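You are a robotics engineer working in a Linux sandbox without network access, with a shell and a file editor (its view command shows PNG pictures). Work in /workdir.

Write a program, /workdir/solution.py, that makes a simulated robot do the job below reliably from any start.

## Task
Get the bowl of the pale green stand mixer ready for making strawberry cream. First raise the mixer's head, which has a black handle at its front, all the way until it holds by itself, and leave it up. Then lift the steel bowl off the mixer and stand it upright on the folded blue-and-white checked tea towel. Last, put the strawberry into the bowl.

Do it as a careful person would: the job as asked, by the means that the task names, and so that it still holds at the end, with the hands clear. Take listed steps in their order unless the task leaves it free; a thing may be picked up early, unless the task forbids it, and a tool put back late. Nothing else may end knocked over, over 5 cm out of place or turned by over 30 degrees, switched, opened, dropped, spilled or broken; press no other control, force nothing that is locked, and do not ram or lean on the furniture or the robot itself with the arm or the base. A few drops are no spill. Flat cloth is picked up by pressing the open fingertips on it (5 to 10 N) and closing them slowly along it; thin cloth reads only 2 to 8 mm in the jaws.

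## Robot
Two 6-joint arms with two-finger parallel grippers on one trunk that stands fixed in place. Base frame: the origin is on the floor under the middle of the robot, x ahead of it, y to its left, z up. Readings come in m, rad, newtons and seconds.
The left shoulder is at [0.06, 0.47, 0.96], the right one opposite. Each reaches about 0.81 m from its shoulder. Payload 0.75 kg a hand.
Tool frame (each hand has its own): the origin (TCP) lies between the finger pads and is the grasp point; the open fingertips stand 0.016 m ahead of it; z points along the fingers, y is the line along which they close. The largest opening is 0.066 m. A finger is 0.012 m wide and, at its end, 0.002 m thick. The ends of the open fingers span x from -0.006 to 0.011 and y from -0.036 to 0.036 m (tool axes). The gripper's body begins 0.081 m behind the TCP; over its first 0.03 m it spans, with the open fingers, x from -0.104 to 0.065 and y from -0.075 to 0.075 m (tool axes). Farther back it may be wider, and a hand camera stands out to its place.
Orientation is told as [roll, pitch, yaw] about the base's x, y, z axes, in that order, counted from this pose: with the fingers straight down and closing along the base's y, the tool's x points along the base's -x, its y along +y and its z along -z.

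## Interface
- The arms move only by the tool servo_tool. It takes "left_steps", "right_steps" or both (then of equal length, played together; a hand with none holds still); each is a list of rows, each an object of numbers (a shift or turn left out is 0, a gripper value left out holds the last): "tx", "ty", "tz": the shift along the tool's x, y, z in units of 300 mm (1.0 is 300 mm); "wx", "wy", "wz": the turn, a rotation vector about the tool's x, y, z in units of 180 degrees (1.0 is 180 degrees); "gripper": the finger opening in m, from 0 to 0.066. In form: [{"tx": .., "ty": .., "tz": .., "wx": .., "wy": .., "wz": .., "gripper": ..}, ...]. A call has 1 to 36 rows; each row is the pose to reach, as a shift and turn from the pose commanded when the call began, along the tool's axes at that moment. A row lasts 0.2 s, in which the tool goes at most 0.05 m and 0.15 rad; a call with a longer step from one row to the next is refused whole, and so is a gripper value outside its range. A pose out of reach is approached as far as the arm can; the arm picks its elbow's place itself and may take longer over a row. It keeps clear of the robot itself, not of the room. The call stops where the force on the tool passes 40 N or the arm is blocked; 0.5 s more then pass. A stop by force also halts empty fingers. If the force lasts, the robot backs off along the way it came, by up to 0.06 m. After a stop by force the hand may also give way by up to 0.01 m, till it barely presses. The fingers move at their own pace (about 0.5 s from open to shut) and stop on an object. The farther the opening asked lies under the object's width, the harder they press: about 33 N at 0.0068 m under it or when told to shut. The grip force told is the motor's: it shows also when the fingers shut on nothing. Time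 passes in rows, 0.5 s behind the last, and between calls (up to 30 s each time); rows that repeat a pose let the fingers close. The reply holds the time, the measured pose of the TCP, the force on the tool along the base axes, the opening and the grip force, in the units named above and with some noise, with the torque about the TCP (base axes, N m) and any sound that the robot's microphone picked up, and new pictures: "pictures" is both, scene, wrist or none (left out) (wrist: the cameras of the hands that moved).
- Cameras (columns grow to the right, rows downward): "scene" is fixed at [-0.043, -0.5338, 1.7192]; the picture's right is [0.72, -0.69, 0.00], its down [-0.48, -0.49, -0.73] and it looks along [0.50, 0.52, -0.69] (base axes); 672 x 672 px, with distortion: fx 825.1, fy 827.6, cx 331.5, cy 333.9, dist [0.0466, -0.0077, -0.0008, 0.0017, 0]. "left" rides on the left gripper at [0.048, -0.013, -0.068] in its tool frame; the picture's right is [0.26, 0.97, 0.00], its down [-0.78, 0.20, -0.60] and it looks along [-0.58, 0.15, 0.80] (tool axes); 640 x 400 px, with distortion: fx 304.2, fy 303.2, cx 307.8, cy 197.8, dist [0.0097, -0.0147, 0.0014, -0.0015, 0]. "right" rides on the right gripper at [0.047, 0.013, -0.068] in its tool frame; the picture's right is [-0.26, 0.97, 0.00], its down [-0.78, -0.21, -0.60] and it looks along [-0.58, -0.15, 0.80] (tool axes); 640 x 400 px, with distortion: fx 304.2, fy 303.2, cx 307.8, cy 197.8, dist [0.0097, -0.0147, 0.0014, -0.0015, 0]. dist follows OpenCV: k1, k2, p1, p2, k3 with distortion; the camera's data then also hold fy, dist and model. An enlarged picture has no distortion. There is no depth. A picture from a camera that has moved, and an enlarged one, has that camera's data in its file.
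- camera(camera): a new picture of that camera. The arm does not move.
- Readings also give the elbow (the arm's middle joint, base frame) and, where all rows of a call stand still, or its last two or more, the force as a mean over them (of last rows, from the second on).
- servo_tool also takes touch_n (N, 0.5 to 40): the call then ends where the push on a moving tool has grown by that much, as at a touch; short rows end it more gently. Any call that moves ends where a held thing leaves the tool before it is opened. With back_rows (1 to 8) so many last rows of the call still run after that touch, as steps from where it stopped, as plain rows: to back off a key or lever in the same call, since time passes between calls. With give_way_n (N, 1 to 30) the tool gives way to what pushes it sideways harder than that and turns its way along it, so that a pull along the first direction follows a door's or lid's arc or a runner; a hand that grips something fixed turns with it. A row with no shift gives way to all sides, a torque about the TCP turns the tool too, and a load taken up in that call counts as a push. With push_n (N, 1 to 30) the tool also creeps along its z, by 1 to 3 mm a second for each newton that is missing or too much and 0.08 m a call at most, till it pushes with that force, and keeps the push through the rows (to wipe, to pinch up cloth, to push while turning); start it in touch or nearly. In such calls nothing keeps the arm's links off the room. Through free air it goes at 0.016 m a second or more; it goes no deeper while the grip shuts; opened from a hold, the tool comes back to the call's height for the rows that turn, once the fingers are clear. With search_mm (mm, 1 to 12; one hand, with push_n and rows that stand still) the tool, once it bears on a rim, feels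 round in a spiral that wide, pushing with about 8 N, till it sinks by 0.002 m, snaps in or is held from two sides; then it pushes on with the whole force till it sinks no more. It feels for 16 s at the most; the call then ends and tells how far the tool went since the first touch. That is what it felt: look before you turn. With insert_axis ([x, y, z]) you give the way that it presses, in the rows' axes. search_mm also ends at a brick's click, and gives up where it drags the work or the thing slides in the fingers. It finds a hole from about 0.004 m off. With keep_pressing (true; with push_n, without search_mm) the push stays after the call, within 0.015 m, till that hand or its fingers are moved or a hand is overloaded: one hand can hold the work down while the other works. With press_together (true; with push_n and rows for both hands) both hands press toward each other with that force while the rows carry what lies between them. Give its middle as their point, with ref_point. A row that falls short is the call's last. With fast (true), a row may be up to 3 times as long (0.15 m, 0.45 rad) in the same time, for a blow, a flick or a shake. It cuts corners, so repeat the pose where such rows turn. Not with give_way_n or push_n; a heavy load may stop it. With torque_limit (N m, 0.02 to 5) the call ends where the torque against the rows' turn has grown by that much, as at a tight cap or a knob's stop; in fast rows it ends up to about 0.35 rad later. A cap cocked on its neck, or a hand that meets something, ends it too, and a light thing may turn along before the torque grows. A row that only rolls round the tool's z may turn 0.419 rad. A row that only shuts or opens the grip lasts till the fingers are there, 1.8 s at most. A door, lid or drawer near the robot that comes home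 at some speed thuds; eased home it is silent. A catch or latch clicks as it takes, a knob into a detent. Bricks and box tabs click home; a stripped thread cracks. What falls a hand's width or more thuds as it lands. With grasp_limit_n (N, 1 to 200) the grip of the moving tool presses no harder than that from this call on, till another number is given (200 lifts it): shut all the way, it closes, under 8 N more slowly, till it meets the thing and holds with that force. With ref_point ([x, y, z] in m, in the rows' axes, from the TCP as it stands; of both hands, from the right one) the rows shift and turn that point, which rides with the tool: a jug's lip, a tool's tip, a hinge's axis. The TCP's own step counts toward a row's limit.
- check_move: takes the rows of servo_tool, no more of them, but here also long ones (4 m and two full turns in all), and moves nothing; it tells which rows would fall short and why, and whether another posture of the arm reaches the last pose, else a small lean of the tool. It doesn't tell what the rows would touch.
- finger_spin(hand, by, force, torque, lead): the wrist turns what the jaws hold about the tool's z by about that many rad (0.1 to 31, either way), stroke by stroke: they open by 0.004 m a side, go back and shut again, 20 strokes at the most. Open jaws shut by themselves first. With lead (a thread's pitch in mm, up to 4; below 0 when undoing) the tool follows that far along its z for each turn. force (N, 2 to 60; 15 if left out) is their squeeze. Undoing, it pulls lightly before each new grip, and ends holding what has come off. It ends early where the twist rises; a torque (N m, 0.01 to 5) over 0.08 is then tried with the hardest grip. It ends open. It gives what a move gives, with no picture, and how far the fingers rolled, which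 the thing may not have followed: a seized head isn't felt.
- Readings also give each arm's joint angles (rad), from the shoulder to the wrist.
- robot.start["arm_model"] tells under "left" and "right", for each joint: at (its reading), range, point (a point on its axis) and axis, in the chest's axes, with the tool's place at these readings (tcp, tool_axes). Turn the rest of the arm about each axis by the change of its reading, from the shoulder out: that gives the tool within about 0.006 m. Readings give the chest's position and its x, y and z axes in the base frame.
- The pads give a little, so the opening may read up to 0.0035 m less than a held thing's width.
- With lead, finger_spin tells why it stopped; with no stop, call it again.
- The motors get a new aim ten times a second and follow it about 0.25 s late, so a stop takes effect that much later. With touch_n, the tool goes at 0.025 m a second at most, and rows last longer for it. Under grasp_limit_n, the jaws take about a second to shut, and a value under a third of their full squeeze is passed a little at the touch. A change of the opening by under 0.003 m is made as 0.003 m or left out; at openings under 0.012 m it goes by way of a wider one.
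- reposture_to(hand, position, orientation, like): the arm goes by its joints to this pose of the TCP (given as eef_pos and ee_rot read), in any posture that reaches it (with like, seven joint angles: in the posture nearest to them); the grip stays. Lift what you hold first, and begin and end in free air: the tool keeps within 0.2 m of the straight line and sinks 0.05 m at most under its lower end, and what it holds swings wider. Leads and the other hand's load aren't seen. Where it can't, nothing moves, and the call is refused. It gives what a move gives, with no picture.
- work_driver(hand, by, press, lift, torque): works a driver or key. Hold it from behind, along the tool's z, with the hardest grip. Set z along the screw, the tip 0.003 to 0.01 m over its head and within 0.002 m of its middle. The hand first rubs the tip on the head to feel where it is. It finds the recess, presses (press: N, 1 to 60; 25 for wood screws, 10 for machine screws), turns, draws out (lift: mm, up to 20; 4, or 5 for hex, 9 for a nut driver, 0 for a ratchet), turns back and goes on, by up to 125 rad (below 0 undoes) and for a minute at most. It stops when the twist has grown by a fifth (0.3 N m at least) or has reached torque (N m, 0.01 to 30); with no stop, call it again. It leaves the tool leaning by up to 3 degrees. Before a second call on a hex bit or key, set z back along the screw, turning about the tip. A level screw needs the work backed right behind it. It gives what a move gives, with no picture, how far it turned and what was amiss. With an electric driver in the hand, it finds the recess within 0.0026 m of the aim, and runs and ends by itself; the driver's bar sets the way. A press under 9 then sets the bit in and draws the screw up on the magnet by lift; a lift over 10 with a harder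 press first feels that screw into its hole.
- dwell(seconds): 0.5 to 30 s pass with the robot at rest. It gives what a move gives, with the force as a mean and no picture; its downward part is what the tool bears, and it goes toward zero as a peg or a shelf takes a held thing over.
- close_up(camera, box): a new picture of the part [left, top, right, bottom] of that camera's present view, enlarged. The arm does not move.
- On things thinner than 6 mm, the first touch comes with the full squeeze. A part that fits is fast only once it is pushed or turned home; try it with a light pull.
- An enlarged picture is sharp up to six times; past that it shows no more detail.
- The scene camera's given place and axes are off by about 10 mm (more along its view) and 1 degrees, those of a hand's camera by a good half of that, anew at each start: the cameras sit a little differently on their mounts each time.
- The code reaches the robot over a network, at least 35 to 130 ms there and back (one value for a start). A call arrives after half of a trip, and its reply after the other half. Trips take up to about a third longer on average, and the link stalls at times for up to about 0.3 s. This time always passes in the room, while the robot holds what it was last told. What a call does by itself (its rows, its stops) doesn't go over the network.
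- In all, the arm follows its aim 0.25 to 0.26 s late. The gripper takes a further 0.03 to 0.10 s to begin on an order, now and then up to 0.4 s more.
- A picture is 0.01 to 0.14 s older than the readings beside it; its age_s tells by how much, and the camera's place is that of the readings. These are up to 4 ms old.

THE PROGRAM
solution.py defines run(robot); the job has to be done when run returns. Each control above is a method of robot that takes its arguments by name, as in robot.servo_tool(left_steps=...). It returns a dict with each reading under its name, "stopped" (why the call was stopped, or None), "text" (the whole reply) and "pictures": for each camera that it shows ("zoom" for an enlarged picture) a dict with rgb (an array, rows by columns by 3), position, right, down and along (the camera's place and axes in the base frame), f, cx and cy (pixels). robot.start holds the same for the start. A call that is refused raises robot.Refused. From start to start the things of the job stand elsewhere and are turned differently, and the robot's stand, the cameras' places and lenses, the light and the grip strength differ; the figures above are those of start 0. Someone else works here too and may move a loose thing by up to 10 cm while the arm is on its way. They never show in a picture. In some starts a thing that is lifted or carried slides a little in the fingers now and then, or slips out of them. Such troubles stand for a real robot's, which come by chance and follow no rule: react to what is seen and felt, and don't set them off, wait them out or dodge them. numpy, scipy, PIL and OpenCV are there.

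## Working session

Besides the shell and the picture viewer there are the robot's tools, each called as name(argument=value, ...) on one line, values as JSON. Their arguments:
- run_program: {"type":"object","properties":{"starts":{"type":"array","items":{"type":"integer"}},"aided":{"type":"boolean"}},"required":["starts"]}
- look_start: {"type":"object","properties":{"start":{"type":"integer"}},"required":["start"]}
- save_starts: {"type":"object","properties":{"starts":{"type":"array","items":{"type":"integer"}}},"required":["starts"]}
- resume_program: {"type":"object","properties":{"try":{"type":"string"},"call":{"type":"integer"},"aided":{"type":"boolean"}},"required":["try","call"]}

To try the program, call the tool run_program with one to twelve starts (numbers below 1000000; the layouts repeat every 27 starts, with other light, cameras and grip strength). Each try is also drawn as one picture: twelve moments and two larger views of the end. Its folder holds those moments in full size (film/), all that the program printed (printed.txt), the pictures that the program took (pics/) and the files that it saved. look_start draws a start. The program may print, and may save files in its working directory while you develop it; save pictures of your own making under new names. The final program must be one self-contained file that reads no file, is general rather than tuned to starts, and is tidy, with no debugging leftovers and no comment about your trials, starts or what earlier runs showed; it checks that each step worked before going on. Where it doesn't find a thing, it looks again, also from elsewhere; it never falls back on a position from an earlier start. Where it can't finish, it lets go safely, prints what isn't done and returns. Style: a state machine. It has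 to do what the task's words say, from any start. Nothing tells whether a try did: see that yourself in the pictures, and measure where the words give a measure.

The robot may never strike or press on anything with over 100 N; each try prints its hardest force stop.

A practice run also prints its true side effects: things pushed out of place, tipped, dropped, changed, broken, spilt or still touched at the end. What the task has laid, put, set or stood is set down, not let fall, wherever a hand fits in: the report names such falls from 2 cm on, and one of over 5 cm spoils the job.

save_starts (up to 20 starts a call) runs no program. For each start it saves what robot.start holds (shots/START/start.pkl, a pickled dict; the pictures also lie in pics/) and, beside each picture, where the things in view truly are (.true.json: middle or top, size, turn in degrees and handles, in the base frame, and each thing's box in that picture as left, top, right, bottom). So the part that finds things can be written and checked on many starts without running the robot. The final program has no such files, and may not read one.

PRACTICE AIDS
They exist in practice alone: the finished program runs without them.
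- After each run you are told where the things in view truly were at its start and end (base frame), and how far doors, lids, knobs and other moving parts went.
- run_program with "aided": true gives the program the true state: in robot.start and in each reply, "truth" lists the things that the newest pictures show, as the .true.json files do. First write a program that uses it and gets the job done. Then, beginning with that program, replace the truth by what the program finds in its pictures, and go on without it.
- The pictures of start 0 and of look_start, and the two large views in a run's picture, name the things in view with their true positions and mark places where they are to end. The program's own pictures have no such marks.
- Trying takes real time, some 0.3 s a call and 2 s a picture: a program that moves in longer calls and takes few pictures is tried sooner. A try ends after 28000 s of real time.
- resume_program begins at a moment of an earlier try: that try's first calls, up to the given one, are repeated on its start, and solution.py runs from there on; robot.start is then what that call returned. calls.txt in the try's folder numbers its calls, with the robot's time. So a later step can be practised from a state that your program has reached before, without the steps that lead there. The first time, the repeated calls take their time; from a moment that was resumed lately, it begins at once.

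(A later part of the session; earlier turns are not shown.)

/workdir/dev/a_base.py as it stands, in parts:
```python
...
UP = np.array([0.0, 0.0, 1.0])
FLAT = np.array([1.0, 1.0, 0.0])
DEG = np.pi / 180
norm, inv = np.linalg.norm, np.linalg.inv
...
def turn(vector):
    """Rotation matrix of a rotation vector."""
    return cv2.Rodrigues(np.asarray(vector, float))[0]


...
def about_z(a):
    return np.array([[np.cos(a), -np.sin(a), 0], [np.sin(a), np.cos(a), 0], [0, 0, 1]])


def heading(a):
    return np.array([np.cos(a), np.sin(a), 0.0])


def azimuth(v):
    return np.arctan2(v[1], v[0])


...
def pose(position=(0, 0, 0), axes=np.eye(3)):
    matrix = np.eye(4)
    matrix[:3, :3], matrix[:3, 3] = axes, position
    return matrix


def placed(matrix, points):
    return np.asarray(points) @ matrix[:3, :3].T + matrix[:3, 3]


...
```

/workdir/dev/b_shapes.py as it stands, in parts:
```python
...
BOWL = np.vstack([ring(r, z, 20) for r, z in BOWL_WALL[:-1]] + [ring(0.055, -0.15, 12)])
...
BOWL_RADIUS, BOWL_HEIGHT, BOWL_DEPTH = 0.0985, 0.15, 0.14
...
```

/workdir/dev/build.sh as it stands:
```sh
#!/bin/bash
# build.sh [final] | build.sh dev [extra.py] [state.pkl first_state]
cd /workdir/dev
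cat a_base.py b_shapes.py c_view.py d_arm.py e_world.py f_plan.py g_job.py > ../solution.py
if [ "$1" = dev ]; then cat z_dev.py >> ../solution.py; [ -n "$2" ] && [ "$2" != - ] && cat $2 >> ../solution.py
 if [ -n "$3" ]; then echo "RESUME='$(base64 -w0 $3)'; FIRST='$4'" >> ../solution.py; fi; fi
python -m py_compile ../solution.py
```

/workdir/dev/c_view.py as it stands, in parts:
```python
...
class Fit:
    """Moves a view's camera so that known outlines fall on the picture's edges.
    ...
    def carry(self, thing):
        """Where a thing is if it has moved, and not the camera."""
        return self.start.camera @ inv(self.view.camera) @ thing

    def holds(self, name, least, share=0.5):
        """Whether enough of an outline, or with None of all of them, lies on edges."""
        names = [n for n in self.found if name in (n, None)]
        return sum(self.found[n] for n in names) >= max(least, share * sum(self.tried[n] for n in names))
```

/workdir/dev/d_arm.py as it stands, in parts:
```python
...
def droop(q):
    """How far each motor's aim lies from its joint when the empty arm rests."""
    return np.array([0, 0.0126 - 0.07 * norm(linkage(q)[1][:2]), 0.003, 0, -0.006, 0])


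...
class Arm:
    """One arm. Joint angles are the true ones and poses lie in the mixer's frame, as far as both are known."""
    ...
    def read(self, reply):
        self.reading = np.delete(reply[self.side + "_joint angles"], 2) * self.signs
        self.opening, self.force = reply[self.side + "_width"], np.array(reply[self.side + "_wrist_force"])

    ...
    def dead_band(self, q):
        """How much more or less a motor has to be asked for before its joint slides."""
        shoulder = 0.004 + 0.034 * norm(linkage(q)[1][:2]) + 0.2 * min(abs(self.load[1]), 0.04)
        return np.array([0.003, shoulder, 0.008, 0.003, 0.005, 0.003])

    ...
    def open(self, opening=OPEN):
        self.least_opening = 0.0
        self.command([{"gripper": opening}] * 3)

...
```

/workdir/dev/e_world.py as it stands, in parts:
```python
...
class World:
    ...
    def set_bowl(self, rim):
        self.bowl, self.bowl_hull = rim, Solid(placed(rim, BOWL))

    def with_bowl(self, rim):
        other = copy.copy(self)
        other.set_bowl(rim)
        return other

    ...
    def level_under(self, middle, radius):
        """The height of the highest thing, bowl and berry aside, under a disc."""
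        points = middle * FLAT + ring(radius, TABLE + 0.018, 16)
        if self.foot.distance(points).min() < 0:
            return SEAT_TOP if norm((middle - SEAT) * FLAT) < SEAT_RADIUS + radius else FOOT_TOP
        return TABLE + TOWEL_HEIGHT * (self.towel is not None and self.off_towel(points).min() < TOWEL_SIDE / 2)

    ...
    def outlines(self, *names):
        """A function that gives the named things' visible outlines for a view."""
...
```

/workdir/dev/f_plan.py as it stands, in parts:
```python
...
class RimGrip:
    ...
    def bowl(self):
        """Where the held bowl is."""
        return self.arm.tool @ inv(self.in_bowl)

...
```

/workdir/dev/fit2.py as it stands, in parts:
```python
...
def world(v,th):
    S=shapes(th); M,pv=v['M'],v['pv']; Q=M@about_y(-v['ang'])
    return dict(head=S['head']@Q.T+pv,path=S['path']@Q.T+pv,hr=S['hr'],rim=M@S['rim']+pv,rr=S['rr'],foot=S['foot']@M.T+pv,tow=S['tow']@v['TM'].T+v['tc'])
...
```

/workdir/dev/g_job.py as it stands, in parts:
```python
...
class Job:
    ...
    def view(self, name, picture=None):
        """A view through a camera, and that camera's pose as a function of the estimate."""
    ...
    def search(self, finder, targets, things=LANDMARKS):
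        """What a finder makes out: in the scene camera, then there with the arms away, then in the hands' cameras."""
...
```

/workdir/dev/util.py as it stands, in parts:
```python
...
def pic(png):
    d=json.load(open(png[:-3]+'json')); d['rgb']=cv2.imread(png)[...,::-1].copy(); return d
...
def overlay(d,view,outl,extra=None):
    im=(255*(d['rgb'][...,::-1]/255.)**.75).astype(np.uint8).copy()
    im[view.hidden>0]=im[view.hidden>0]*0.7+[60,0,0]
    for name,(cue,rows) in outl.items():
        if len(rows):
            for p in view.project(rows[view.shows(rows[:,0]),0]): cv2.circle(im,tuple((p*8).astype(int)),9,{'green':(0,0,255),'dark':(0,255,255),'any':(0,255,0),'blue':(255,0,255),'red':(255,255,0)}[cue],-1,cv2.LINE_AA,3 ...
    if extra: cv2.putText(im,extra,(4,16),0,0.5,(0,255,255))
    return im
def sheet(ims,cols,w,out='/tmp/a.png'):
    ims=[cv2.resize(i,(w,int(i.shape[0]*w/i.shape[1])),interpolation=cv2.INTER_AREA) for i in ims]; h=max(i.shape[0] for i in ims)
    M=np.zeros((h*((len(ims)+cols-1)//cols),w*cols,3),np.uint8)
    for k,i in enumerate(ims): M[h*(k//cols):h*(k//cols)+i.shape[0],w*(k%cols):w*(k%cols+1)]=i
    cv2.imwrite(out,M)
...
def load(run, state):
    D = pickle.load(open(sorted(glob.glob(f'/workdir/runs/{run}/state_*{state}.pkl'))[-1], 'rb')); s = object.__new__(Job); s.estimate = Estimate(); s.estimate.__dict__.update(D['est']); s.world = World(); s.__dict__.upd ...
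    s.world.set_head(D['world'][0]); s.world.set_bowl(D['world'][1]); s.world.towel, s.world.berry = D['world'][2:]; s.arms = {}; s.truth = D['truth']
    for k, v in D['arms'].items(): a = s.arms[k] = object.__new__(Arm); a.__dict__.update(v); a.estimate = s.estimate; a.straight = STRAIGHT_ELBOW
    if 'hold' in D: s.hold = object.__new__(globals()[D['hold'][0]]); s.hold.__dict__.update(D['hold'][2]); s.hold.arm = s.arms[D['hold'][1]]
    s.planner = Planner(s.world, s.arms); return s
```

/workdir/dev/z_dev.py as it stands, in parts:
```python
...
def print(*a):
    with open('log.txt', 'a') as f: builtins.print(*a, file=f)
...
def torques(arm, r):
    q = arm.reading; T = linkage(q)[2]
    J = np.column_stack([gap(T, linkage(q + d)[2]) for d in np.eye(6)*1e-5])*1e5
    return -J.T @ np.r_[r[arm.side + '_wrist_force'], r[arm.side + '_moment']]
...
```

```bash
cd /workdir/dev; ls ../runs/042_start54/*.pkl; cat > x14.py <<'E'
_f2 = Arm.follow
def f2(self, aims, pace):
    ok = _f2(self, aims, pace)
    mr = lambda v: (np.asarray(v)*1e3).round().astype(int)
    print('      lead', mr(self.aim - self.reading), 'droop', mr(droop(self.reading))[1], 'sag', mr(self.sag), 'load', mr(self.load), 'band', mr(self.dead_band(self.reading))[1], 'tau', torques(self, self.robot.last).round(1), 'ov', self.overloaded)
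    return ok
Arm.follow = f2
STOP_AT = 'check_head'
E
./build.sh dev x14.py ../runs/042_start54/state_049_grasp_bowl.pkl grasp_bowl; grep -h "stand mixer head middle" -m1 ../runs/040_start4*/*.txt | head -3; sed -n '/^== grasp_bowl/,/^== carry_bowl/p' ../runs/042_start54/log.txt | head -12 | cut -c1-200
```

```text
../runs/042_start54/state_000_find_mixer.pkl
../runs/042_start54/state_000_grasp_handle.pkl
../runs/042_start54/state_010_raise_head.pkl
../runs/042_start54/state_044_check_head.pkl
../runs/042_start54/state_045_check_bowl.pkl
../runs/042_start54/state_049_grasp_bowl.pkl
../runs/042_start54/state_056_carry_bowl.pkl
../runs/042_start54/state_063_aim_bowl.pkl
../runs/042_start54/state_068_stand_bowl.pkl
../runs/042_start54/state_077_check_head.pkl
../runs/042_start54/state_078_check_bowl.pkl
../runs/042_start54/state_081_grasp_bowl.pkl
../runs/042_start54/state_087_check_head.pkl
../runs/042_start54/state_087_recover.pkl
../runs/042_start54/state_088_check_bowl.pkl
../runs/042_start54/state_094_grasp_bowl.pkl
../runs/042_start54/state_096_check_head.pkl
../runs/042_start54/state_096_recover.pkl
../runs/042_start54/state_097_check_bowl.pkl
../runs/042_start54/state_103_grasp_bowl.pkl
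../runs/042_start54/state_105_check_head.pkl
../runs/042_start54/state_105_recover.pkl
../runs/042_start54/state_106_check_bowl.pkl
../runs/042_start54/state_114_grasp_bowl.pkl
../runs/042_start54/state_116_check_head.pkl
../runs/042_start54/state_116_recover.pkl
../runs/042_start54/state_117_check_bowl.pkl
../runs/042_start54/state_123_grasp_bowl.pkl
../runs/042_start54/state_125_check_head.pkl
../runs/042_start54/state_125_recover.pkl
../runs/042_start54/state_126_check_bowl.pkl
../runs/042_start54/state_132_grasp_bowl.pkl
../runs/042_start54/state_134_check_head.pkl
../runs/042_start54/state_134_recover.pkl
../runs/042_start54/state_135_check_bowl.pkl
../runs/042_start54/state_141_finish.pkl
../runs/042_start54/state_142_end.pkl
../runs/042_start54/state_142_report.pkl
== grasp_bowl call 49 cpu 8 head 49.8 bowl [ 205    0 -116] tilt 0 yaw 0 foot 0.79 towel [  85 -221 -224] strawberry [ 446 -189 -214]
* rim_grip right 300 50 -1 0 [ 118 -215  -66] 15
   #50 t=150 r rows=20 F=[-13.2, -8.0, -0.2] w=0.0661 g=0.1 p [319 -62  10] q [0.53 0.34 1.59 0.89 0.66 1.78]
  look#51 right True rim:21/21 foot:10/14 shift [ 0.2  0.3 -0.2] [ 0. -0. -0.] |z| 0.2 mixer err [-1. 14. -3. 19.]
   #52 t=152 r rows=5 F=[-13.0, -9.8, 0.8] w=0.0661 g=0.1 p [281 -69 -11] q [0.58 0.46 1.5  0.92 0.56 1.77]
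   #53 t=153 r rows=2 F=[1.8, 2.6, 5.0] w=0.0661 g=0.0 p [285 -69 -21] q [0.57 0.47 1.5  0.92 0.58 1.76]
   #54 t=155 r rows=3 F=[-6.0, -3.4, 1.2] w=0.036 g=0.0 p [287 -69 -24] q [0.57 0.47 1.51 0.91 0.59 1.77]
   #55 t=157 r rows=7 F=[-15.7, -12.3, 2.2] w=0.036 g=0.0 p [237 -93 -60] q [0.64 0.66 1.32 0.89 0.52 1.84]
   #56 t=158 r rows=3 F=[-13.2, -11.0, 1.5] w=0.008 g=27.7 p [236 -94 -60] q [0.64 0.66 1.31 0.89 0.52 1.85]
== carry_bowl call 56 cpu 10 head 49.8 bowl [ 209    1 -115] tilt 1 yaw -3 foot 0.788 towel [  85 -221 -224] strawberry [ 446 -189 -214]
== grasp_bowl call 81 cpu 13 head 49.8 bowl [ 135 -249 -123] tilt 44 yaw 50 foot 0.698 towel [  84 -220 -224] strawberry [ 446 -189 -214]
* rim_grip left 210 0 1 0 [  87 -223  -66] 28
```

resume_program(try="042_start54", call=49, aided=true)

```text
start 54: the program ran to its end; ended at 237 s after 24 calls; force stops 3, the hardest at 40 N; side effects: none; picture: runs/043_start54/film.png
truly, at the start (base frame, m): stand mixer head middle [0.672, -0.02, 1.036], turned to -0.0 degrees (shut 0.0, open 50.0); mixer bowl middle [0.628, -0.091, 0.866], turned -45.0 degrees; folded tea towel middle [0.544, 0.163, 0.758], turned -45.0 degrees; hulled strawberry middle [0.311, -0.115, 0.768], turned -101.0 degrees
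truly, at the end (base frame, m): stand mixer head middle [0.732, 0.04, 1.112], turned to 49.8 degrees (shut 0.0, open 50.0); mixer bowl middle [0.555, 0.136, 0.842], turned -17.0 degrees; folded tea towel middle [0.545, 0.163, 0.758], turned -45.0 degrees; hulled strawberry middle [0.311, -0.115, 0.768], turned -101.0 degrees; stand mixer beater middle [0.612, -0.081, 1.074], turned to 0.1 degrees (shut 0.0, open 180.0); stand mixer middle [0.665, -0.028, 0.862], turned -45.0 degrees
truly, parts that move: stand mixer head turns from 0 (shut) to 50 (open) degrees: -0 at the start, -0 to 50 on the way, 49.8 at the end; stand mixer beater turns from 0 (shut) to 180 (open) degrees: 0 at the start, 0 to 0.1 on the way, 0.1 at the end; stand mixer speed dial turns from 0 (shut) to 120 (open) degrees: 0 at the start, 0 to 0 on the way, 0 at the end
```

```bash
cd /workdir; cat runs/043_start54/log.txt | sed -E 's/ towel .*nominal/ nominal/; s/ +/ /g' | cut -c1-200
```

```text
== grasp_bowl call 49 cpu 1 head 49.8 bowl [ 205 0 -116] tilt 0 yaw 0 foot 0.79 towel [ 85 -221 -224] strawberry [ 446 -189 -214]
* rim_grip right 300 50 -1 0 [ 118 -215 -66] 15
 #50 t=150 r rows=20 F=[-1.3, -2.4, 5.1] w=0.0661 g=0.0 p [317 -60 15] q [0.53 0.34 1.58 0.88 0.65 1.79]
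 lead [ 6 17 4 3 -7 3] droop -18 sag [ 20 20 -23 -24 15 30] load [0 0 0 0 0 0] band 19 tau [ 0.6 2.9 1.5 -0.3 0.1 0. ] ov False
 look#51 right True rim:24/24 foot:11/14 shift [0. 0.3 0.1] [ 0. 0. -0.] |z| 0.2 mixer err [-1. 14. -3. 19.]
 #52 t=152 r rows=5 F=[-13.5, -9.7, 1.0] w=0.0661 g=0.0 p [284 -71 -17] q [0.57 0.46 1.5 0.93 0.57 1.76]
 lead [ 3 17 -10 -7 -4 7] droop -20 sag [ 3 16 -7 0 4 0] load [0 0 0 0 0 0] band 20 tau [-0.9 0.5 -3.7 0.6 -2.2 0. ] ov False
 #53 t=153 r rows=3 F=[-10.3, -7.2, 0.9] w=0.036 g=0.0 p [283 -71 -17] q [0.57 0.46 1.5 0.94 0.57 1.76]
 #54 t=155 r rows=7 F=[-13.9, -12.7, 2.7] w=0.036 g=0.1 p [239 -94 -62] q [0.64 0.65 1.33 0.89 0.52 1.82]
 lead [ 2 16 -8 -4 -8 4] droop -23 sag [ 0 17 -5 -10 7 4] load [0 0 0 0 0 0] band 21 tau [-0.2 0.8 -3.6 0.5 -2.2 0. ] ov False
 #55 t=156 r rows=3 F=[-13.7, -10.1, 3.3] w=0.0084 g=27.9 p [238 -95 -63] q [0.64 0.66 1.33 0.89 0.52 1.83]
== carry_bowl call 55 cpu 2 head 49.8 bowl [ 210 -1 -115] tilt 1 yaw -3 foot 0.788 towel [ 85 -221 -224] strawberry [ 446 -189 -214]
 #56 t=162 r rows=23 F=[3.1, 2.0, 1.1] w=0.0101 g=28.3 p [234 -92 -38] q [0.67 0.6 1.37 0.84 0.4 1.78]
 lead [ -1 -2 4 -9 -8 -25] droop -22 sag [-1 17 -3 -1 3 1] load [ 0 -20 -8 0 -6 -22] band 25 tau [ 0.4 0.8 1.3 -0.1 0.6 0. ] ov False
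* moved head 49.8 bowl [ 202 -7 -107] tilt 10 yaw -2 foot 0.774 nominal [204. -2. -19.] load [ -4. -23. -4. -11. 1. -23.]
 #57 t=166 r rows=17 F=[1.0, 0.6, -15.6] w=0.0101 g=27.7 p [ 238 -171 -36] q [0.8 0.58 1.38 0.76 0.38 1.86]
 lead [ -1 -51 -17 0 -2 -26] droop -22 sag [-1 17 -3 -1 3 1] load [ -4 -23 -4 -11 1 -23] band 25 tau [ 0.2 -9.9 -6.3 0.8 -1.3 0. ] ov False
 #58 t=170 r rows=21 F=[-5.3, -6.3, -1.9] w=0.0101 g=27.7 p [ 239 -253 -41] q [0.93 0.62 1.32 0.7 0.39 1.94]
 lead [ -1 0 -6 7 -4 -38] droop -23 sag [-1 17 -3 -1 3 1] load [ -3 -21 -9 4 6 -30] band 25 tau [-0.7 -1.5 -2.7 0.2 -1.3 0. ] ov False
 #59 t=178 r rows=36 F=[-3.4, -5.1, -11.8] w=0.0091 g=28.0 p [ 216 -268 -39] q [0.95 0.71 1.15 0.59 0.46 2.05]
 #60 t=186 r rows=36 F=[0.6, 0.6, -12.6] w=0.0091 g=28.0 p [ 197 -279 -36] q [0.96 0.8 0.97 0.51 0.53 2.13]
 #61 t=194 r rows=36 F=[-5.4, -9.1, -14.1] w=0.0088 g=28.0 p [ 181 -289 -28] q [0.97 0.88 0.8 0.45 0.61 2.2 ]
 #62 t=201 r rows=32 F=[3.1, 3.5, 1.4] w=0.0084 g=27.9 p [ 172 -294 -38] q [0.97 0.95 0.7 0.44 0.64 2.22]
 lead [ 0 -7 3 5 -12 -27] droop -28 sag [-1 17 -3 -1 3 1] load [ -3 -21 -14 5 4 -36] band 28 tau [ 0.6 1.1 1.3 -0. 0.9 0. ] ov False
* moved head 49.8 bowl [ 112 -222 -105] tilt 7 yaw 18 foot 0.784 nominal [ 117. -216. -17.] load [ -3. -24. -4. 3. -3. -25.]
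== aim_bowl call 62 cpu 2 head 49.8 bowl [ 112 -222 -105] tilt 7 yaw 18 foot 0.784 towel [ 85 -221 -224] strawberry [ 446 -189 -214]
 look#63 scene True head:124/142 handle:34/40 foot:17/24 shift [-0.3 -0.1 0. ] [-0.1 0. -0. ] |z| 0.3 mixer err [-1. 14. -3. 19.]
* fit_bowl mid [ 115 -224 -101] foot [ 114 -233 -175] tilt 7.1
* find_towel None
 #64 t=204 r rows=12 F=[1.5, 3.2, -16.8] w=0.0084 g=28.1 p [ 185 -282 -64] q [0.94 0.96 0.72 0.51 0.74 1.96]
 lead [ -6 -74 -1 12 -11 -41] droop -28 sag [-1 17 -3 -1 3 1] load [ -3 -24 -4 3 -3 -25] band 28 tau [ -0.3 -11.7 -6.5 1. -1.4 0. ] ov False
* moved head 49.8 bowl [ 115 -212 -122] tilt 2 yaw 27 foot 0.781 nominal [ 118. -214. -45.] load [ -2. -35. 7. 10. -13. -39.]
== stand_bowl call 64 cpu 3 head 49.8 bowl [ 115 -212 -122] tilt 2 yaw 27 foot 0.781 towel [ 85 -221 -224] strawberry [ 446 -189 -214]
 #65 t=205 r rows=9 F=[-7.9, -10.7, -3.5] w=0.0084 g=28.1 ['stopped in row 3: FORCE'] p [ 186 -282 -67] q [0.94 0.96 0.72 0.51 0.74 1.98]
 lead [0 0 0 0 0 0] droop -28 sag [-1 17 -3 -1 3 1] load [ -2 -35 -1 10 -13 -39] band 31 tau [-0.8 -3.2 -3.8 0.3 -2.4 0. ] ov False
 #66 t=207 r rows=5 F=[3.4, 5.1, 1.0] w=0.0084 g=28.4 p [ 182 -282 -73] q [0.94 0.96 0.76 0.55 0.67 1.89]
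 lead [ 0 2 1 -4 1 -6] droop -28 sag [-1 17 -3 -1 3 1] load [ -2 -35 -1 10 -13 -39] band 31 tau [ 0.2 1.1 1.5 -0.2 1. 0. ] ov False
 #67 t=209 r rows=5 F=[-6.8, -5.8, 6.3] w=0.008 g=28.0 p [ 184 -282 -83] q [0.94 0.98 0.76 0.54 0.67 1.9 ]
 lead [-1 20 14 -2 3 8] droop -28 sag [-1 17 -3 -1 3 1] load [0 0 0 0 0 0] band 24 tau [-2. 3.8 1. -0.5 -0.8 0. ] ov False
* let go head 49.8 bowl [ 111 -214 -137] tilt 4 yaw 28 foot 0.759 towel [ 85 -221 -224] strawberry [ 446 -189 -214]
 #68 t=210 r rows=3 F=[4.9, 5.7, -1.2] w=0.0077 g=28.5 p [ 183 -282 -84] q [0.94 0.98 0.76 0.55 0.67 1.9 ]
 lead [ -1 -12 0 -5 1 3] droop -28 sag [-1 17 -3 -1 3 1] load [0 0 0 0 0 0] band 24 tau [ 0.9 -0.3 0.9 0.1 1. 0. ] ov False
 #69 t=212 r rows=3 F=[13.3, 16.5, -1.5] w=0.0357 g=0.0 p [ 182 -281 -83] q [0.94 0.98 0.77 0.55 0.66 1.87]
 #70 t=219 r rows=36 F=[7.4, 7.9, 3.8] w=0.0357 g=0.0 p [ 197 -267 -52] q [0.93 0.86 0.87 0.51 0.69 1.87]
 #71 t=227 r rows=36 F=[-3.0, -0.5, -7.8] w=0.0357 g=0.0 p [ 203 -261 -55] q [0.91 0.82 0.98 0.62 0.62 1.76]
 #72 t=235 r rows=35 F=[15.3, 17.6, -1.6] w=0.0357 g=0.1 p [ 247 -227 2] q [0.85 0.57 1.24 0.69 0.64 1.65]
 lead [ -2 -20 0 -19 18 44] droop -23 sag [-1 17 -3 -1 3 1] load [0 0 0 0 0 0] band 21 tau [ 1.6 -1.4 4.1 -0.3 3.3 0. ] ov False
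 #73 t=237 r rows=3 F=[0.0, 2.7, 0.5] w=0.0658 g=0.1 p [ 247 -227 2] q [0.85 0.57 1.24 0.69 0.64 1.65]
== check_head call 73 cpu 3 head 49.8 bowl [ 105 -210 -140] tilt 0 yaw 28 foot 0.767 towel [ 84 -220 -224] strawberry [ 446 -189 -214]
```

```bash
cd /workdir; python - <<'E'
import pickle, numpy as np, glob
np.set_printoptions(suppress=True, linewidth=200)
for n in ['049_grasp_bowl','056_carry_bowl','063_aim_bowl','068_stand_bowl','077_check_head','081_grasp_bowl']:
    D=pickle.load(open(f'runs/042_start54/state_{n}.pkl','rb')); a=D['arms']['right']
    print(n, 'lead', ((a['aim']-a['reading'])*1e3).round(), 'sag', (a['sag']*1e3).round(), 'load', (a['load']*1e3).round(), a['overloaded'], a['force'])
E
sed -n '/^== check_bowl call 45/,/^== grasp_bowl/p' runs/042_start54/log.txt | grep '#' | cut -c1-200;  sed -n '/^== check_head call 77/,/^== grasp_bowl/p' runs/042_start54/log.txt | grep '  #' | cut -c1-200; cat dev/util.py
```

```text
049_grasp_bowl lead [ 30.   4. -12. -21.  14.  34.] sag [ 20.  20. -23. -24.  15.  30.] load [0. 0. 0. 0. 0. 0.] False [11.3 -0.3  7.4]
056_carry_bowl lead [ 1. 11. -2. -5. -4. -3.] sag [-0. 15.  1. -1.  5.  3.] load [0. 0. 0. 0. 0. 0.] False [-13.2 -11.    1.5]
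063_aim_bowl lead [ -1. -10.   1.  11. -12. -29.] sag [-0. 15.  1. -1.  5.  3.] load [ -4. -24. -10.   9.  -6. -29.] False [-12.5 -17.4  -4.1]
068_stand_bowl lead [ -2. -90. -12.  10. -11. -60.] sag [-0. 15.  1. -1.  5.  3.] load [ -5. -46.  -8.  14. -15. -60.] True [-16.  -21.2  -4.8]
077_check_head lead [  -9. -103.  -16.   20.   -7.  -37.] sag [ -6. -35. -11.  15.   4. -30.] load [0. 0. 0. 0. 0. 0.] False [-1.3 -0.4  0.3]
081_grasp_bowl lead [-109.  -59.   28.   50.  -44. -101.] sag [-20. -35.  17.  30. -30. -30.] load [0. 0. 0. 0. 0. 0.] False [11.2  2.2  7.9]
  look#46 scene True head:111/118 handle:34/40 foot:14/22 shift [-0.  -0.6 -2. ] [0.1 0.  0. ] |z| 0.5 mixer err [-1. 14. -4. 19.]
  look#47 scene True head:111/117 handle:34/40 foot:18/22 shift [ 0.  -0.  -0.9] [0.1 0.  0. ] |z| 0.3 mixer err [-1. 14. -3. 19.]
   #48 t=144 r rows=27 F=[11.3, -0.3, 7.4] w=0.0661 g=0.1 p [710  56 176] q [-0.03 -0.34  1.6   0.04  1.86 -0.03]
  look#49 scene True head:126/142 handle:34/40 foot:24/34 shift [ 0.  -0.2 -0.4] [ 0.  0. -0.] |z| 0.1 mixer err [-1. 14. -3. 19.]
   #80 t=248 r rows=21 F=[11.2, 2.2, 7.9] w=0.0655 g=0.0 p [698  37 185] q [ 0.11 -0.33  1.56 -0.02  1.91  0.06]
import json,pickle,glob,sys,time
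for f in ('a_base.py','b_shapes.py','c_view.py','d_arm.py','e_world.py','f_plan.py','g_job.py'): exec(compile(open('/workdir/dev/'+f).read(),f,'exec'))
np.set_printoptions(suppress=True,linewidth=200)
def pic(png):
    d=json.load(open(png[:-3]+'json')); d['rgb']=cv2.imread(png)[...,::-1].copy(); return d
def truth_of(s):
    T={x['name']:x for x in json.load(open(f'/workdir/shots/{s if s<40 else s%27}/pics/000_scene.true.json'))['things']}
    return T,pose(T['stand mixer head']['pivot'],about_z(np.radians(T['mixer bowl']['yaw']-90)))
def overlay(d,view,outl,extra=None):
    im=(255*(d['rgb'][...,::-1]/255.)**.75).astype(np.uint8).copy()
    im[view.hidden>0]=im[view.hidden>0]*0.7+[60,0,0]
    for name,(cue,rows) in outl.items():
        if len(rows):
            for p in view.project(rows[view.shows(rows[:,0]),0]): cv2.circle(im,tuple((p*8).astype(int)),9,{'green':(0,0,255),'dark':(0,255,255),'any':(0,255,0),'blue':(255,0,255),'red':(255,255,0)}[cue],-1,cv2.LINE_AA,3)
    if extra: cv2.putText(im,extra,(4,16),0,0.5,(0,255,255))
    return im
def sheet(ims,cols,w,out='/tmp/a.png'):
    ims=[cv2.resize(i,(w,int(i.shape[0]*w/i.shape[1])),interpolation=cv2.INTER_AREA) for i in ims]; h=max(i.shape[0] for i in ims)
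    M=np.zeros((h*((len(ims)+cols-1)//cols),w*cols,3),np.uint8)
    for k,i in enumerate(ims): M[h*(k//cols):h*(k//cols)+i.shape[0],w*(k%cols):w*(k%cols+1)]=i
    cv2.imwrite(out,M)
class Fake:
    class Refused(Exception): pass
    def __init__(s,n): s.start=pickle.load(open(f'/workdir/shots/{n}/start.pkl','rb'))
def load(run, state):
    D = pickle.load(open(sorted(glob.glob(f'/workdir/runs/{run}/state_*{state}.pkl'))[-1], 'rb')); s = object.__new__(Job); s.estimate = Estimate(); s.estimate.__dict__.update(D['est']); s.world = World(); s.__dict__.update(D['job'])
    s.world.set_head(D['world'][0]); s.world.set_bowl(D['world'][1]); s.world.towel, s.world.berry = D['world'][2:]; s.arms = {}; s.truth = D['truth']
    for k, v in D['arms'].items(): a = s.arms[k] = object.__new__(Arm); a.__dict__.update(v); a.estimate = s.estimate; a.straight = STRAIGHT_ELBOW
    if 'hold' in D: s.hold = object.__new__(globals()[D['hold'][0]]); s.hold.__dict__.update(D['hold'][2]); s.hold.arm = s.arms[D['hold'][1]]
    s.planner = Planner(s.world, s.arms); return s
```

```bash
cd /workdir; for d in runs/042_* runs/043_* runs/040_*; do echo $d $(grep -c "FORCE" $d/log.txt); done; grep FORCE runs/042_start54/log.txt | cut -c1-200; ls runs/042_start54 | grep -v -E 'pkl|jpg'; grep -rhoE "\['[^]]*'\]" runs/04*/log.txt runs/03*/log.txt | sed -E 's/[0-9.]+/N/g' | sort | uniq -c | sort -rn | head -20
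```

```text
runs/042_start54 2
runs/042_start55 5
runs/042_start56 0
runs/042_start57 0
runs/042_start58 0
runs/042_start59 0
runs/042_start60 0
runs/042_start61 13
runs/042_start62 0
runs/042_start64 0
runs/042_start66 0
runs/042_start67 0
runs/043_start54 1
runs/040_start41 1
runs/040_start44 0
runs/040_start45 0
runs/040_start46 0
runs/040_start49 3
runs/040_start51 0
   #36 t=99 r rows=22 F=[-6.5, -5.9, -4.5] w=0.0109 g=27.5 ['stopped in row 19: FORCE'] p [150 -12 266] q [ 0.66  0.78  0.61  0.   -0.13 -1.51]
   #39 t=103 r rows=36 F=[8.3, 5.7, 4.3] w=0.0241 g=1.2 ['stopped in row 4: FORCE'] p [157 -11 274] q [ 0.65  0.75  0.66 -0.02 -0.17 -1.47]
calls.txt
film
film.png
log.txt
pics
printed.txt
solution.py
     52 ['stopped in row N: FORCE']
      2 ['stopped in row N: the held thing left the tool']
      1 ['t']
      1 ['heard: thud', 'stopped in row N: the held thing left the tool']
      1 ['centre']
```

```bash
cd /workdir; grep -l '^\* lead' runs/*/log.txt; for f in $(grep -l '^\* lead' runs/*/log.txt | tail -3); do echo $f; grep -B1 '^\* lead' $f | cut -c1-190 | head -24; done
```

```text
runs/039_start41/log.txt
runs/039_start41/log.txt
   #55 t=159 r rows=4 F=[-7.7, -5.2, 0.5] w=0.008 g=32.8 p [210 -99 -59] q [ 0.62  0.67  1.38 -1.75 -0.27 -1.64]
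* lead [ -2. -17. -17.  13.  -3. -25.] dq [  2.   0.  -2. -12.  -2.  12.] tau [-0.6 -0.  -2.   0.2  0.6  0. ] F 9.0 True
   #56 t=160 r rows=4 F=[-8.5, -4.5, -1.9] w=0.0082 g=32.6 p [210 -97 -58] q [ 0.62  0.67  1.38 -1.77 -0.27 -1.61]
* lead [ -0. -32. -20.  37.  -3. -50.] dq [  0.   0.  -7. -36.  -2.  37.] tau [-1.3 -1.6 -3.1  0.3  0.9  0. ] F 10.0 True
   #57 t=161 r rows=4 F=[-3.9, -2.2, -4.9] w=0.0082 g=33.1 p [208 -97 -56] q [ 0.62  0.67  1.37 -1.75 -0.27 -1.63]
* lead [ -0. -47. -24.  17.  -3. -36.] dq [  0.   0. -11. -16.  -2.  23.] tau [-0.5 -3.4 -3.2  0.3  0.4  0. ] F 7.0 True
   #58 t=163 r rows=4 F=[3.9, 2.3, -7.8] w=0.0082 g=33.1 p [208 -97 -54] q [ 0.62  0.67  1.37 -1.74 -0.27 -1.64]
* lead [ -0. -62. -22.  -1.  -3. -22.] dq [  0.   0. -13.   2.  -2.   9.] tau [ 0.5 -5.1 -2.4  0.3 -0.3  0. ] F 9.0 True
   #59 t=164 r rows=4 F=[4.6, 3.2, -8.9] w=0.0083 g=33.4 p [207 -97 -52] q [ 0.62  0.67  1.37 -1.75 -0.27 -1.63]
* lead [ -0. -75. -19.  11.  -3. -36.] dq [  0.  -2. -16. -10.  -2.  23.] tau [ 0.3 -5.8 -2.6  0.3 -0.3  0. ] F 11.0 True
   #60 t=166 r rows=4 F=[10.8, 8.4, -13.4] w=0.0083 g=33.2 p [207 -97 -50] q [ 0.62  0.67  1.37 -1.75 -0.27 -1.62]
* lead [ -0. -88. -19.  13.  -3. -43.] dq [  0.  -4. -16. -12.  -2.  30.] tau [ 0.2 -8.6 -2.7  0.3 -0.6  0. ] F 19.0 True
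   #61 t=167 r rows=4 F=[13.8, 9.5, -15.6] w=0.0085 g=32.7 p [207 -98 -49] q [ 0.62  0.67  1.37 -1.74 -0.28 -1.63]
* lead [  -0. -102.  -17.    4.    1.  -30.] dq [  0.  -5. -18.  -3.  -6.  17.] tau [  1.  -10.   -3.    0.4  -1.    0. ] F 23.0 True
   #62 t=168 r rows=4 F=[18.5, 12.7, -17.6] w=0.0087 g=33.3 p [206 -98 -47] q [ 0.62  0.67  1.37 -1.73 -0.28 -1.64]
* lead [  -0. -115.  -17.   -4.    1.  -22.] dq [  0.  -7. -18.   5.  -6.   9.] tau [  1.3 -11.2  -2.6   0.3  -1.4   0. ] F 29.0 True
   #63 t=170 r rows=4 F=[14.2, 11.1, -20.7] w=0.0087 g=32.6 p [207 -98 -48] q [ 0.62  0.67  1.36 -1.77 -0.28 -1.61]
* lead [  -0. -130.  -15.   34.    1.  -55.] dq [  0.  -7. -20. -33.  -6.  42.] tau [  0.3 -13.4  -5.1   0.6  -0.7   0. ] F 27.0 True
```

```bash
cd /workdir; cat > solution.py <<'E'
def run(robot):
    print(robot.start['text']); print({k: v for k, v in robot.start.items() if k in ('stopped',)}, list(robot.start))
    for k in range(3):
        r = robot.servo_tool(right_steps=[{}]*2); print(r['text'])
E
python - <<'E'
import pickle, numpy as np, glob, re
np.set_printoptions(suppress=True, linewidth=200)
for d in sorted(glob.glob('runs/03[2-9]_*')+glob.glob('runs/04[0-2]_*')):
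    big=[]
    try: L=open(d+'/log.txt').read().split('\n')
    except: continue
    for l in L:
        m=re.search(r'#(\d+) t=.*F=(\[.*?\])',l)
        if m and np.linalg.norm(eval(m[2]))>36 and 'FORCE' not in l: big.append((int(m[1]),round(np.linalg.norm(eval(m[2])),1)))
    bad=[]
    for f in sorted(glob.glob(d+'/state_*.pkl')):
        D=pickle.load(open(f,'rb'))
        if 'hold' in D: continue
        for k,a in D['arms'].items():
            lead=a['aim']-a['reading']
            if abs(lead[[0,1,2]]).max()>0.085: bad.append((D['n'],k[0],(lead[:3]*1e3).round().astype(int).tolist()))
    if big or bad: print(d,big,bad[:2])
E
```

```text
runs/032_start1 [(15, np.float64(38.0)), (32, np.float64(36.3))] []
runs/032_start5 [(28, np.float64(36.9))] []
runs/032_start6 [(28, np.float64(38.9))] []
runs/038_start40 [(33, np.float64(37.6))] []
runs/038_start41 [(56, np.float64(37.3))] []
runs/038_start49 [(57, np.float64(36.4))] []
runs/040_start49 [(37, np.float64(36.7))] []
runs/042_start54 [(65, np.float64(39.4)), (67, np.float64(38.2))] [(77, 'r', [-9, -103, -16]), (78, 'r', [-9, -103, -16])]
runs/042_start55 [(16, np.float64(39.9)), (30, np.float64(37.3)), (31, np.float64(36.9)), (33, np.float64(38.0))] []
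runs/042_start56 [(27, np.float64(37.1))] []
runs/042_start61 [(24, np.float64(36.9)), (31, np.float64(37.8)), (33, np.float64(39.0)), (34, np.float64(37.7)), (44, np.float64(37.6))] []
runs/042_start62 [(35, np.float64(37.4))] []
```

resume_program(try="042_start54", call=65)

```text
start 54: the program ran to its end; ended at 206 s after 3 calls; force stops 0; side effects: mixer bowl tipped; picture: runs/044_start54/film.png
truly, at the start (base frame, m): stand mixer head middle [0.672, -0.02, 1.036], turned to -0.0 degrees (shut 0.0, open 50.0); mixer bowl middle [0.628, -0.091, 0.866], turned -45.0 degrees; folded tea towel middle [0.544, 0.163, 0.758], turned -45.0 degrees; hulled strawberry middle [0.311, -0.115, 0.768], turned -101.0 degrees
truly, at the end (base frame, m): stand mixer head middle [0.733, 0.04, 1.112], turned to 50.0 degrees (shut 0.0, open 50.0); mixer bowl middle [0.48, 0.037, 0.833], turned -28.0 degrees; folded tea towel middle [0.546, 0.165, 0.758], turned -44.0 degrees; hulled strawberry middle [0.311, -0.115, 0.768], turned -101.0 degrees; stand mixer beater middle [0.613, -0.081, 1.074], turned to 5.3 degrees (shut 0.0, open 180.0); stand mixer middle [0.665, -0.028, 0.862], turned -45.0 degrees
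truly, parts that move: stand mixer head turns from 0 (shut) to 50 (open) degrees: -0 at the start, -0 to 50 on the way, 50 at the end; stand mixer beater turns from 0 (shut) to 180 (open) degrees: 0.1 at the start, 0.1 to 5.3 on the way, 5.3 at the end
mean force: [-0.06, -0.04, -0.25]
left_moment: [-0.01, 0.0, -0.02]
left_width: 0.0661
left_grasp_force: 0.1
left_joint angles: [0.0, -0.337, 0.0, 1.587, 0.002, 1.901, 0.002]
left_elbow: [0.017, 0.4699, 1.2629]
right_eef_pos: [0.433, 0.1295, 0.9438]
right_ee_rot: [0.475, 0.714, -1.082]
right_wrist_force: [11.1, 15.6, -3.8]
right_mean force: [11.53, 16.55, -3.52]
right_moment: [0.16, -0.31, -0.19]
right_width: 0.0
right_grasp_force: 22.1
right_joint angles: [0.918, 0.901, 0.0, 0.744, 0.499, 0.789, 1.955]
right_elbow: [0.225, -0.2541, 1.1001]
right joints allow a turn about the tool's z of: [1.047, -4.887]
chest position: [-0.0001, 0.0001, 0.96]
chest axes: [[1.0, 0.0, 0.0], [0.0, 1.0, 0.0], [0.0, 0.0, 1.0]]
stops so far: 2, the hardest at 40 N
t: 204.8
left_eef_pos: [0.3004, 0.4693, 1.1577]
left_ee_rot: [-0.002, 0.007, 0.002]
left_wrist_force: [0.9, 0.1, 1.4]
left_mean force: [-0.3, 0.05, 0.24]
left_moment: [-0.01, 0.03, -0.04]
left_width: 0.0661
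left_grasp_force: 0.0
left_joint angles: [0.0, -0.337, 0.0, 1.587, 0.002, 1.901, 0.002]
left_elbow: [0.017, 0.4699, 1.2629]
right_eef_pos: [0.4331, 0.1292, 0.9442]
right_ee_rot: [0.475, 0.714, -1.082]
right_wrist_force: [11.2, 16.0, -3.7]
right_mean force: [10.88, 16.06, -3.65]
right_moment: [0.21, -0.25, -0.18]
right_width: 0.0
right_grasp_force: 22.0
right_joint angles: [0.918, 0.899, 0.0, 0.744, 0.499, 0.789, 1.955]
right_elbow: [0.225, -0.2541, 1.1001]
right joints allow a turn about the tool's z of: [1.047, -4.887]
chest position: [-0.0001, 0.0001, 0.96]
chest axes: [[1.0, 0.0, 0.0], [0.0, 1.0, 0.0], [0.0, 0.0, 1.0]]
stops so far: 2, the hardest at 40 N
t: 205.7
left_eef_pos: [0.3004, 0.4693, 1.1577]
left_ee_rot: [-0.002, 0.007, 0.002]
left_wrist_force: [0.1, 0.3, -0.3]
left_mean force: [-0.08, 0.16, 0.07]
left_moment: [0.0, -0.03, 0.01]
left_width: 0.0661
left_grasp_force: 0.0
left_joint angles: [0.0, -0.337, 0.0, 1.587, 0.002, 1.901, 0.002]
left_elbow: [0.017, 0.4699, 1.2629]
right_eef_pos: [0.4332, 0.1291, 0.9445]
right_ee_rot: [0.475, 0.714, -1.082]
right_wrist_force: [11.0, 16.1, -3.7]
right_mean force: [10.97, 15.45, -3.49]
right_moment: [0.16, -0.23, -0.12]
right_width: 0.0
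right_grasp_force: 21.5
right_joint angles: [0.918, 0.899, 0.0, 0.744, 0.499, 0.789, 1.955]
right_elbow: [0.225, -0.2541, 1.1001]
right joints allow a turn about the tool's z of: [1.047, -4.887]
chest position: [-0.0001, 0.0001, 0.96]
chest axes: [[1.0, 0.0, 0.0], [0.0, 1.0, 0.0], [0.0, 0.0, 1.0]]
stops so far: 2, the hardest at 40 N
```

```bash
cd /workdir; cat > solution.py <<'E'
import numpy as np, time
def run(robot):
    def show(tag, r):
        ex = [l[:200] for l in r['text'].split('\n') if l and not l.startswith(('t:', 'left_', 'right_', 'chest', 'right joints', 'left joints'))]
        print(tag, r['right_eef_pos'], r['right_wrist_force'], round(float(np.linalg.norm(r['right_wrist_force'])), 1), ex)
    r = robot.servo_tool(right_steps=[dict(tx=-0.03/0.3*k/12, ty=0.17/0.3*k/12, tz=0.37/0.3*k/12, gripper=0.0) for k in range(1, 13)]); show('go', r)
    for rep in range(3):
        for k in range(70):
            f = np.linalg.norm(r['right_wrist_force'])
            step = 0.008 if f < 28 else 0.003 if f < 36 else 0.0005
            r = robot.servo_tool(right_steps=[dict(tz=step/0.3)]*2)
            g = np.linalg.norm(r['right_wrist_force'])
            if g > 36 or f > 36: show(f'{rep} {step}', r)
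            if f > 36 and g < 30: break
E
```

```text
(no output)
```

run_program(starts=[57], aided=true)

```text
start 57: the program ran to its end; ended at 82 s after 78 calls; force stops 34, the hardest at 49 N; side effects: table is still touched; mixer is still touched; mixer head was not taken as far as it goes; picture: runs/045_start57/film.png
truly, at the start (base frame, m): stand mixer head middle [0.637, -0.056, 1.036], turned to -0.0 degrees (shut 0.0, open 50.0); mixer bowl middle [0.593, -0.126, 0.866], turned -45.0 degrees; folded tea towel middle [0.509, 0.127, 0.758], turned -45.0 degrees; hulled strawberry middle [0.39, -0.134, 0.768], turned 94.0 degrees
truly, at the end (base frame, m): stand mixer head middle [0.637, -0.056, 1.036], turned to -0.0 degrees (shut 0.0, open 50.0); mixer bowl middle [0.593, -0.126, 0.866], turned -45.0 degrees; folded tea towel middle [0.509, 0.127, 0.758], turned -45.0 degrees; hulled strawberry middle [0.39, -0.134, 0.768], turned 94.0 degrees; stand mixer beater middle [0.58, -0.113, 0.881], turned to 0.0 degrees (shut 0.0, open 180.0); dining table middle [0.706, -0.143, 0.375], turned -42.0 degrees; stand mixer middle [0.629, -0.064, 0.862], turned -45.0 degrees; dining chair middle [0.377, -0.171, 0.361], turned -88.0 degrees
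truly, parts that move: stand mixer head turns from 0 (shut) to 50 (open) degrees: -0 at the start, -0 to -0 on the way, -0 at the end; stand mixer beater turns from 0 (shut) to 180 (open) degrees: 0 at the start, 0 to 0 on the way, 0 at the end
go [0.3261, -0.3045, 0.7904] [-8.8, -7.1, 3.5] 11.8 []
0 0.008 [0.4898, -0.1891, 0.7687] [-27.4, -14.9, 24.2] 39.5 ['stops so far: 22, the hardest at 49 N']
0 0.0005 [0.4898, -0.1894, 0.7688] [0.8, -1.1, 3.3] 3.6 ['stops so far: 23, the hardest at 49 N', 'stopped in row 2 (right hand): the force on the tool passed its limit at 40 N (the readings are from after the stop); the commanded pose is now the measured one']
1 0.008 [0.4966, -0.1944, 0.7692] [-25.6, -15.4, 24.2] 38.4 ['stops so far: 28, the hardest at 49 N']
1 0.0005 [0.4983, -0.1966, 0.7693] [-2.9, -1.5, 3.9] 5.1 ['stops so far: 29, the hardest at 49 N', 'stopped in row 2 (right hand): the force on the tool passed its limit at 40 N (the readings are from after the stop); the commanded pose is now the measured one']
2 0.008 [0.4992, -0.1973, 0.7691] [-26.5, -15.3, 24.1] 39.0 ['stops so far: 33, the hardest at 49 N']
2 0.0005 [0.5004, -0.1984, 0.7692] [-26.7, -15.0, 24.5] 39.2 ['stops so far: 33, the hardest at 49 N']
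2 0.0005 [0.5011, -0.1995, 0.7693] [-2.2, -1.7, 4.1] 5.0 ['stops so far: 34, the hardest at 49 N', 'stopped in row 2 (right hand): the force on the tool passed its limit at 40 N (the readings are from after the stop); the commanded pose is now the measured one']
```

```bash
cd /workdir; ls runs/041_start46/*.pkl | tail -5; ls runs/041_start46/pics | grep png | tail -22 | tr '\n' ' '; grep -E "dropped|^==" runs/041_start46/log.txt | cut -c1-170; ls runs/042_start54/pics | grep png | tr '\n' ' '; python - <<'E'
import pickle,glob
D=pickle.load(open(sorted(glob.glob('/workdir/runs/042_start54/state_*.pkl'))[-1],'rb')); print(D['truth']['mixer bowl'])
E
```

```text
runs/041_start46/state_054_check_head.pkl
runs/041_start46/state_055_check_bowl.pkl
runs/041_start46/state_078_finish.pkl
runs/041_start46/state_079_end.pkl
runs/041_start46/state_079_report.pkl
064_scene.png 070_scene.png 071_scene.png 075_scene.png 077_left.png 078_scene.png 080_scene.png 082_left.png 085_left.png 089_right.png 091_right.png 095_left.png 097_left.png == carry_bowl call 44 cpu 0 head 49.6 bowl [ 210    2 -116] tilt 1 yaw -3 foot 0.789 towel [  86 -220 -224] strawberry [ 443 -212 -214]
* dropped head 49.6 bowl [ 161 -173 -131] tilt 31 yaw 49 foot 0.734 towel [  86 -220 -224] strawberry [ 443 -212 -214]
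== recover call 50 cpu 1 head 49.6 bowl [ 161 -173 -131] tilt 31 yaw 49 foot 0.734 towel [  86 -220 -224] strawberry [ 443 -212 -214]
== check_head call 54 cpu 1 head 49.6 bowl [ 219 -225 -138] tilt 43 yaw 33 foot 0.691 towel [  85 -221 -224] strawberry [ 443 -212 -214]
== check_bowl call 55 cpu 1 head 49.6 bowl [ 219 -225 -138] tilt 43 yaw 33 foot 0.691 towel [  85 -221 -224] strawberry [ 443 -212 -214]
== finish call 78 cpu 9 head 49.6 bowl [ 219 -225 -138] tilt 43 yaw 33 foot 0.691 towel [  85 -221 -224] strawberry [ 443 -212 -214]
== report call 79 cpu 9 head 49.6 bowl [ 219 -225 -138] tilt 43 yaw 33 foot 0.691 towel [  85 -221 -224] strawberry [ 443 -212 -214]
000_left.png 000_right.png 000_scene.png 003_right.png 006_right.png 008_right.png 063_scene.png 064_scene.png 065_scene.png 067_scene.png 069_right.png 086_scene.png 102_scene.png 103_scene.png 105_scene.png 107_left.png 109_left.png 112_left.png 113_scene.png 114_scene.png 116_scene.png 118_left.png 119_scene.png 121_left.png 122_scene.png 123_scene.png 125_scene.png 127_left.png 128_scene.png 130_left.png 131_scene.png 132_scene.png 134_scene.png 136_left.png 137_scene.png 139_scene.png 142_left.png 143_scene.png 144_scene.png 146_scene.png 148_left.png 149_scene.png 151_left.png 152_scene.png 153_scene.png 155_scene.png 157_left.png 158_scene.png 160_left.png 161_scene.png 162_scene.png 164_scene.png 166_left.png 167_scene.png {'name': 'mixer bowl', 'centre': [0.507, 0.149, 0.859], 'size': [0.237, 0.2, 0.15], 'yaw': 5.0, 'tilt': 44, 'foot_top_z': [0.698, 1.02], 'handles': [[0.586, 0.144, 0.941]]}
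```

```bash
cd /workdir/dev; cat > t14.py <<'E'
from util import *
def resting(world, place, lean):
    axes = turn(lean) @ about_z(azimuth(world.bowl[:3, 0]))
    foot = place[:3, 3] * FLAT + UP * world.level_under(place[:3, 3], 0.03)
    rim = foot + axes[:, 2] * FLAT * BOWL_HEIGHT
    return pose(rim - UP * (BOWL @ axes[2]).min(), axes)
ims=[]
for run, st, png in (('042_start54','081_grasp_bowl','105_scene'),('041_start46','079_end','080_scene')):
    s = load(run, st); s.hold=None
    if run.startswith('042'): w0 = load(run,'077_check_head').world; s.world.set_bowl(w0.bowl)
    d = pic(f'../runs/{run}/pics/{png}.png'); view,_ = s.view('scene', d); world=s.world
    T=s.truth; H=T['stand mixer head']; M=pose(H['pivot'], about_z(azimuth(np.cross(UP,H['axis'])))); b=T['mixer bowl']
    print(run, 'true centre', (placed(inv(M), b['centre'])*1e3).round(), 'handle', (placed(inv(M), b['handles'][0])*1e3).round(), 'believed', (world.bowl[:3,3]*1e3).round(), round(azimuth(world.bowl[:3,0])/DEG))
    for place in (world.bowl, world.towel):
        for a in range(0,360,45):
            t=time.time(); g = resting(world, place, 44*DEG*heading(a*DEG))
            fit = Fit(view, world.with_bowl(g).outlines('rim'), np.diag([0.04,0.04,0.004,0.1,0.1,0.25]), placed(g,-UP*0.075))
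            r = fit.carry(g)
            if fit.holds('rim',28,0.5): print(a, fit.found, fit.tried, norm(fit.z).round(1), 'mid', (placed(r,-UP*.075)*1e3).round(), 'tilt', round(np.arccos(r[2,2])/DEG), 'az', round(azimuth(r[:3,2])/DEG), 'low', round(placed(r,BOWL)[:,2].min()*1e3), 'handle', (placed(r,[0,.137,-.05])*1e3).round(), round(time.time()-t,2))
    ims.append(overlay(d,view,world.with_bowl(r).outlines('rim')(view)))
sheet(ims,2,600)
E
python t14.py
```

```text
042_start54 true centre [ 121. -237. -123.] handle [  69. -177.  -41.] believed [ 123. -226.  -97.] 25
0 {'rim': 73} {'rim': 90} 4.3 mid [ 149. -224. -130.] tilt 40 az -29 low -222 handle [  57. -213.  -27.] 0.17
45 {'rim': 83} {'rim': 90} 1.7 mid [ 146. -228. -126.] tilt 42 az -23 low -219 handle [  99. -147.  -24.] 0.17
90 {'rim': 81} {'rim': 90} 1.3 mid [ 142. -233. -125.] tilt 45 az -15 low -217 handle [ 144. -110.  -61.] 0.15
135 {'rim': 82} {'rim': 90} 2.5 mid [ 146. -259. -130.] tilt 40 az 19 low -221 handle [ 145. -120. -134.] 0.13
180 {'rim': 52} {'rim': 90} 4.0 mid [ 160. -286. -142.] tilt 37 az 52 low -235 handle [ 164. -156. -191.] 0.13
0 {'rim': 73} {'rim': 90} 4.5 mid [ 149. -224. -130.] tilt 40 az -29 low -222 handle [  57. -214.  -26.] 0.13
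45 {'rim': 83} {'rim': 90} 1.8 mid [ 146. -228. -127.] tilt 43 az -22 low -219 handle [  98. -147.  -24.] 0.16
90 {'rim': 86} {'rim': 90} 0.8 mid [ 140. -237. -125.] tilt 46 az -10 low -217 handle [ 135. -113.  -62.] 0.2
135 {'rim': 82} {'rim': 90} 2.6 mid [ 145. -259. -129.] tilt 41 az 19 low -221 handle [ 143. -120. -133.] 0.17
180 {'rim': 47} {'rim': 56} 4.4 mid [ 154. -288. -145.] tilt 38 az 50 low -238 handle [ 158. -157. -195.] 0.16
041_start46 true centre [ 209. -209. -138.] handle [ 165. -156.  -47.] believed [ 184. -141.  -10.] 11
0 {'rim': 65} {'rim': 90} 2.1 mid [ 259. -216. -112.] tilt 45 az -84 low -204 handle [ 238. -139.    3.] 0.14
45 {'rim': 53} {'rim': 90} 1.4 mid [ 251. -207. -105.] tilt 44 az -29 low -197 handle [ 239. -104.  -11.] 0.12
90 {'rim': 52} {'rim': 90} 2.3 mid [ 239. -214. -111.] tilt 46 az -21 low -202 handle [278. -88. -67.] 0.13
135 {'rim': 51} {'rim': 90} 3.9 mid [ 242. -253. -115.] tilt 43 az 29 low -208 handle [ 240. -116. -142.] 0.12
225 {'rim': 45} {'rim': 80} 4.1 mid [ 42.   4. -88.] tilt 39 az 153 low -181 handle [  -3.  127. -135.] 0.12
45 {'rim': 50} {'rim': 90} 3.5 mid [ 223. -221. -126.] tilt 47 az -73 low -217 handle [ 280. -142.  -27.] 0.12
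90 {'rim': 53} {'rim': 90} 2.4 mid [ 211. -229. -133.] tilt 49 az -3 low -223 handle [217. -95. -96.] 0.12
135 {'rim': 57} {'rim': 90} 3.6 mid [ 214. -253. -138.] tilt 47 az 24 low -229 handle [ 220. -117. -168.] 0.12
225 {'rim': 40} {'rim': 50} 3.3 mid [ -25. -110. -113.] tilt 40 az 172 low -205 handle [-102.   -3. -158.] 0.11
270 {'rim': 42} {'rim': 49} 2.5 mid [  30. -145. -119.] tilt 49 az -154 low -209 handle [ -56.  -35. -114.] 0.1
315 {'rim': 50} {'rim': 90} 0.9 mid [  61. -216. -123.] tilt 46 az -138 low -215 handle [  11. -108.  -51.] 0.12
```

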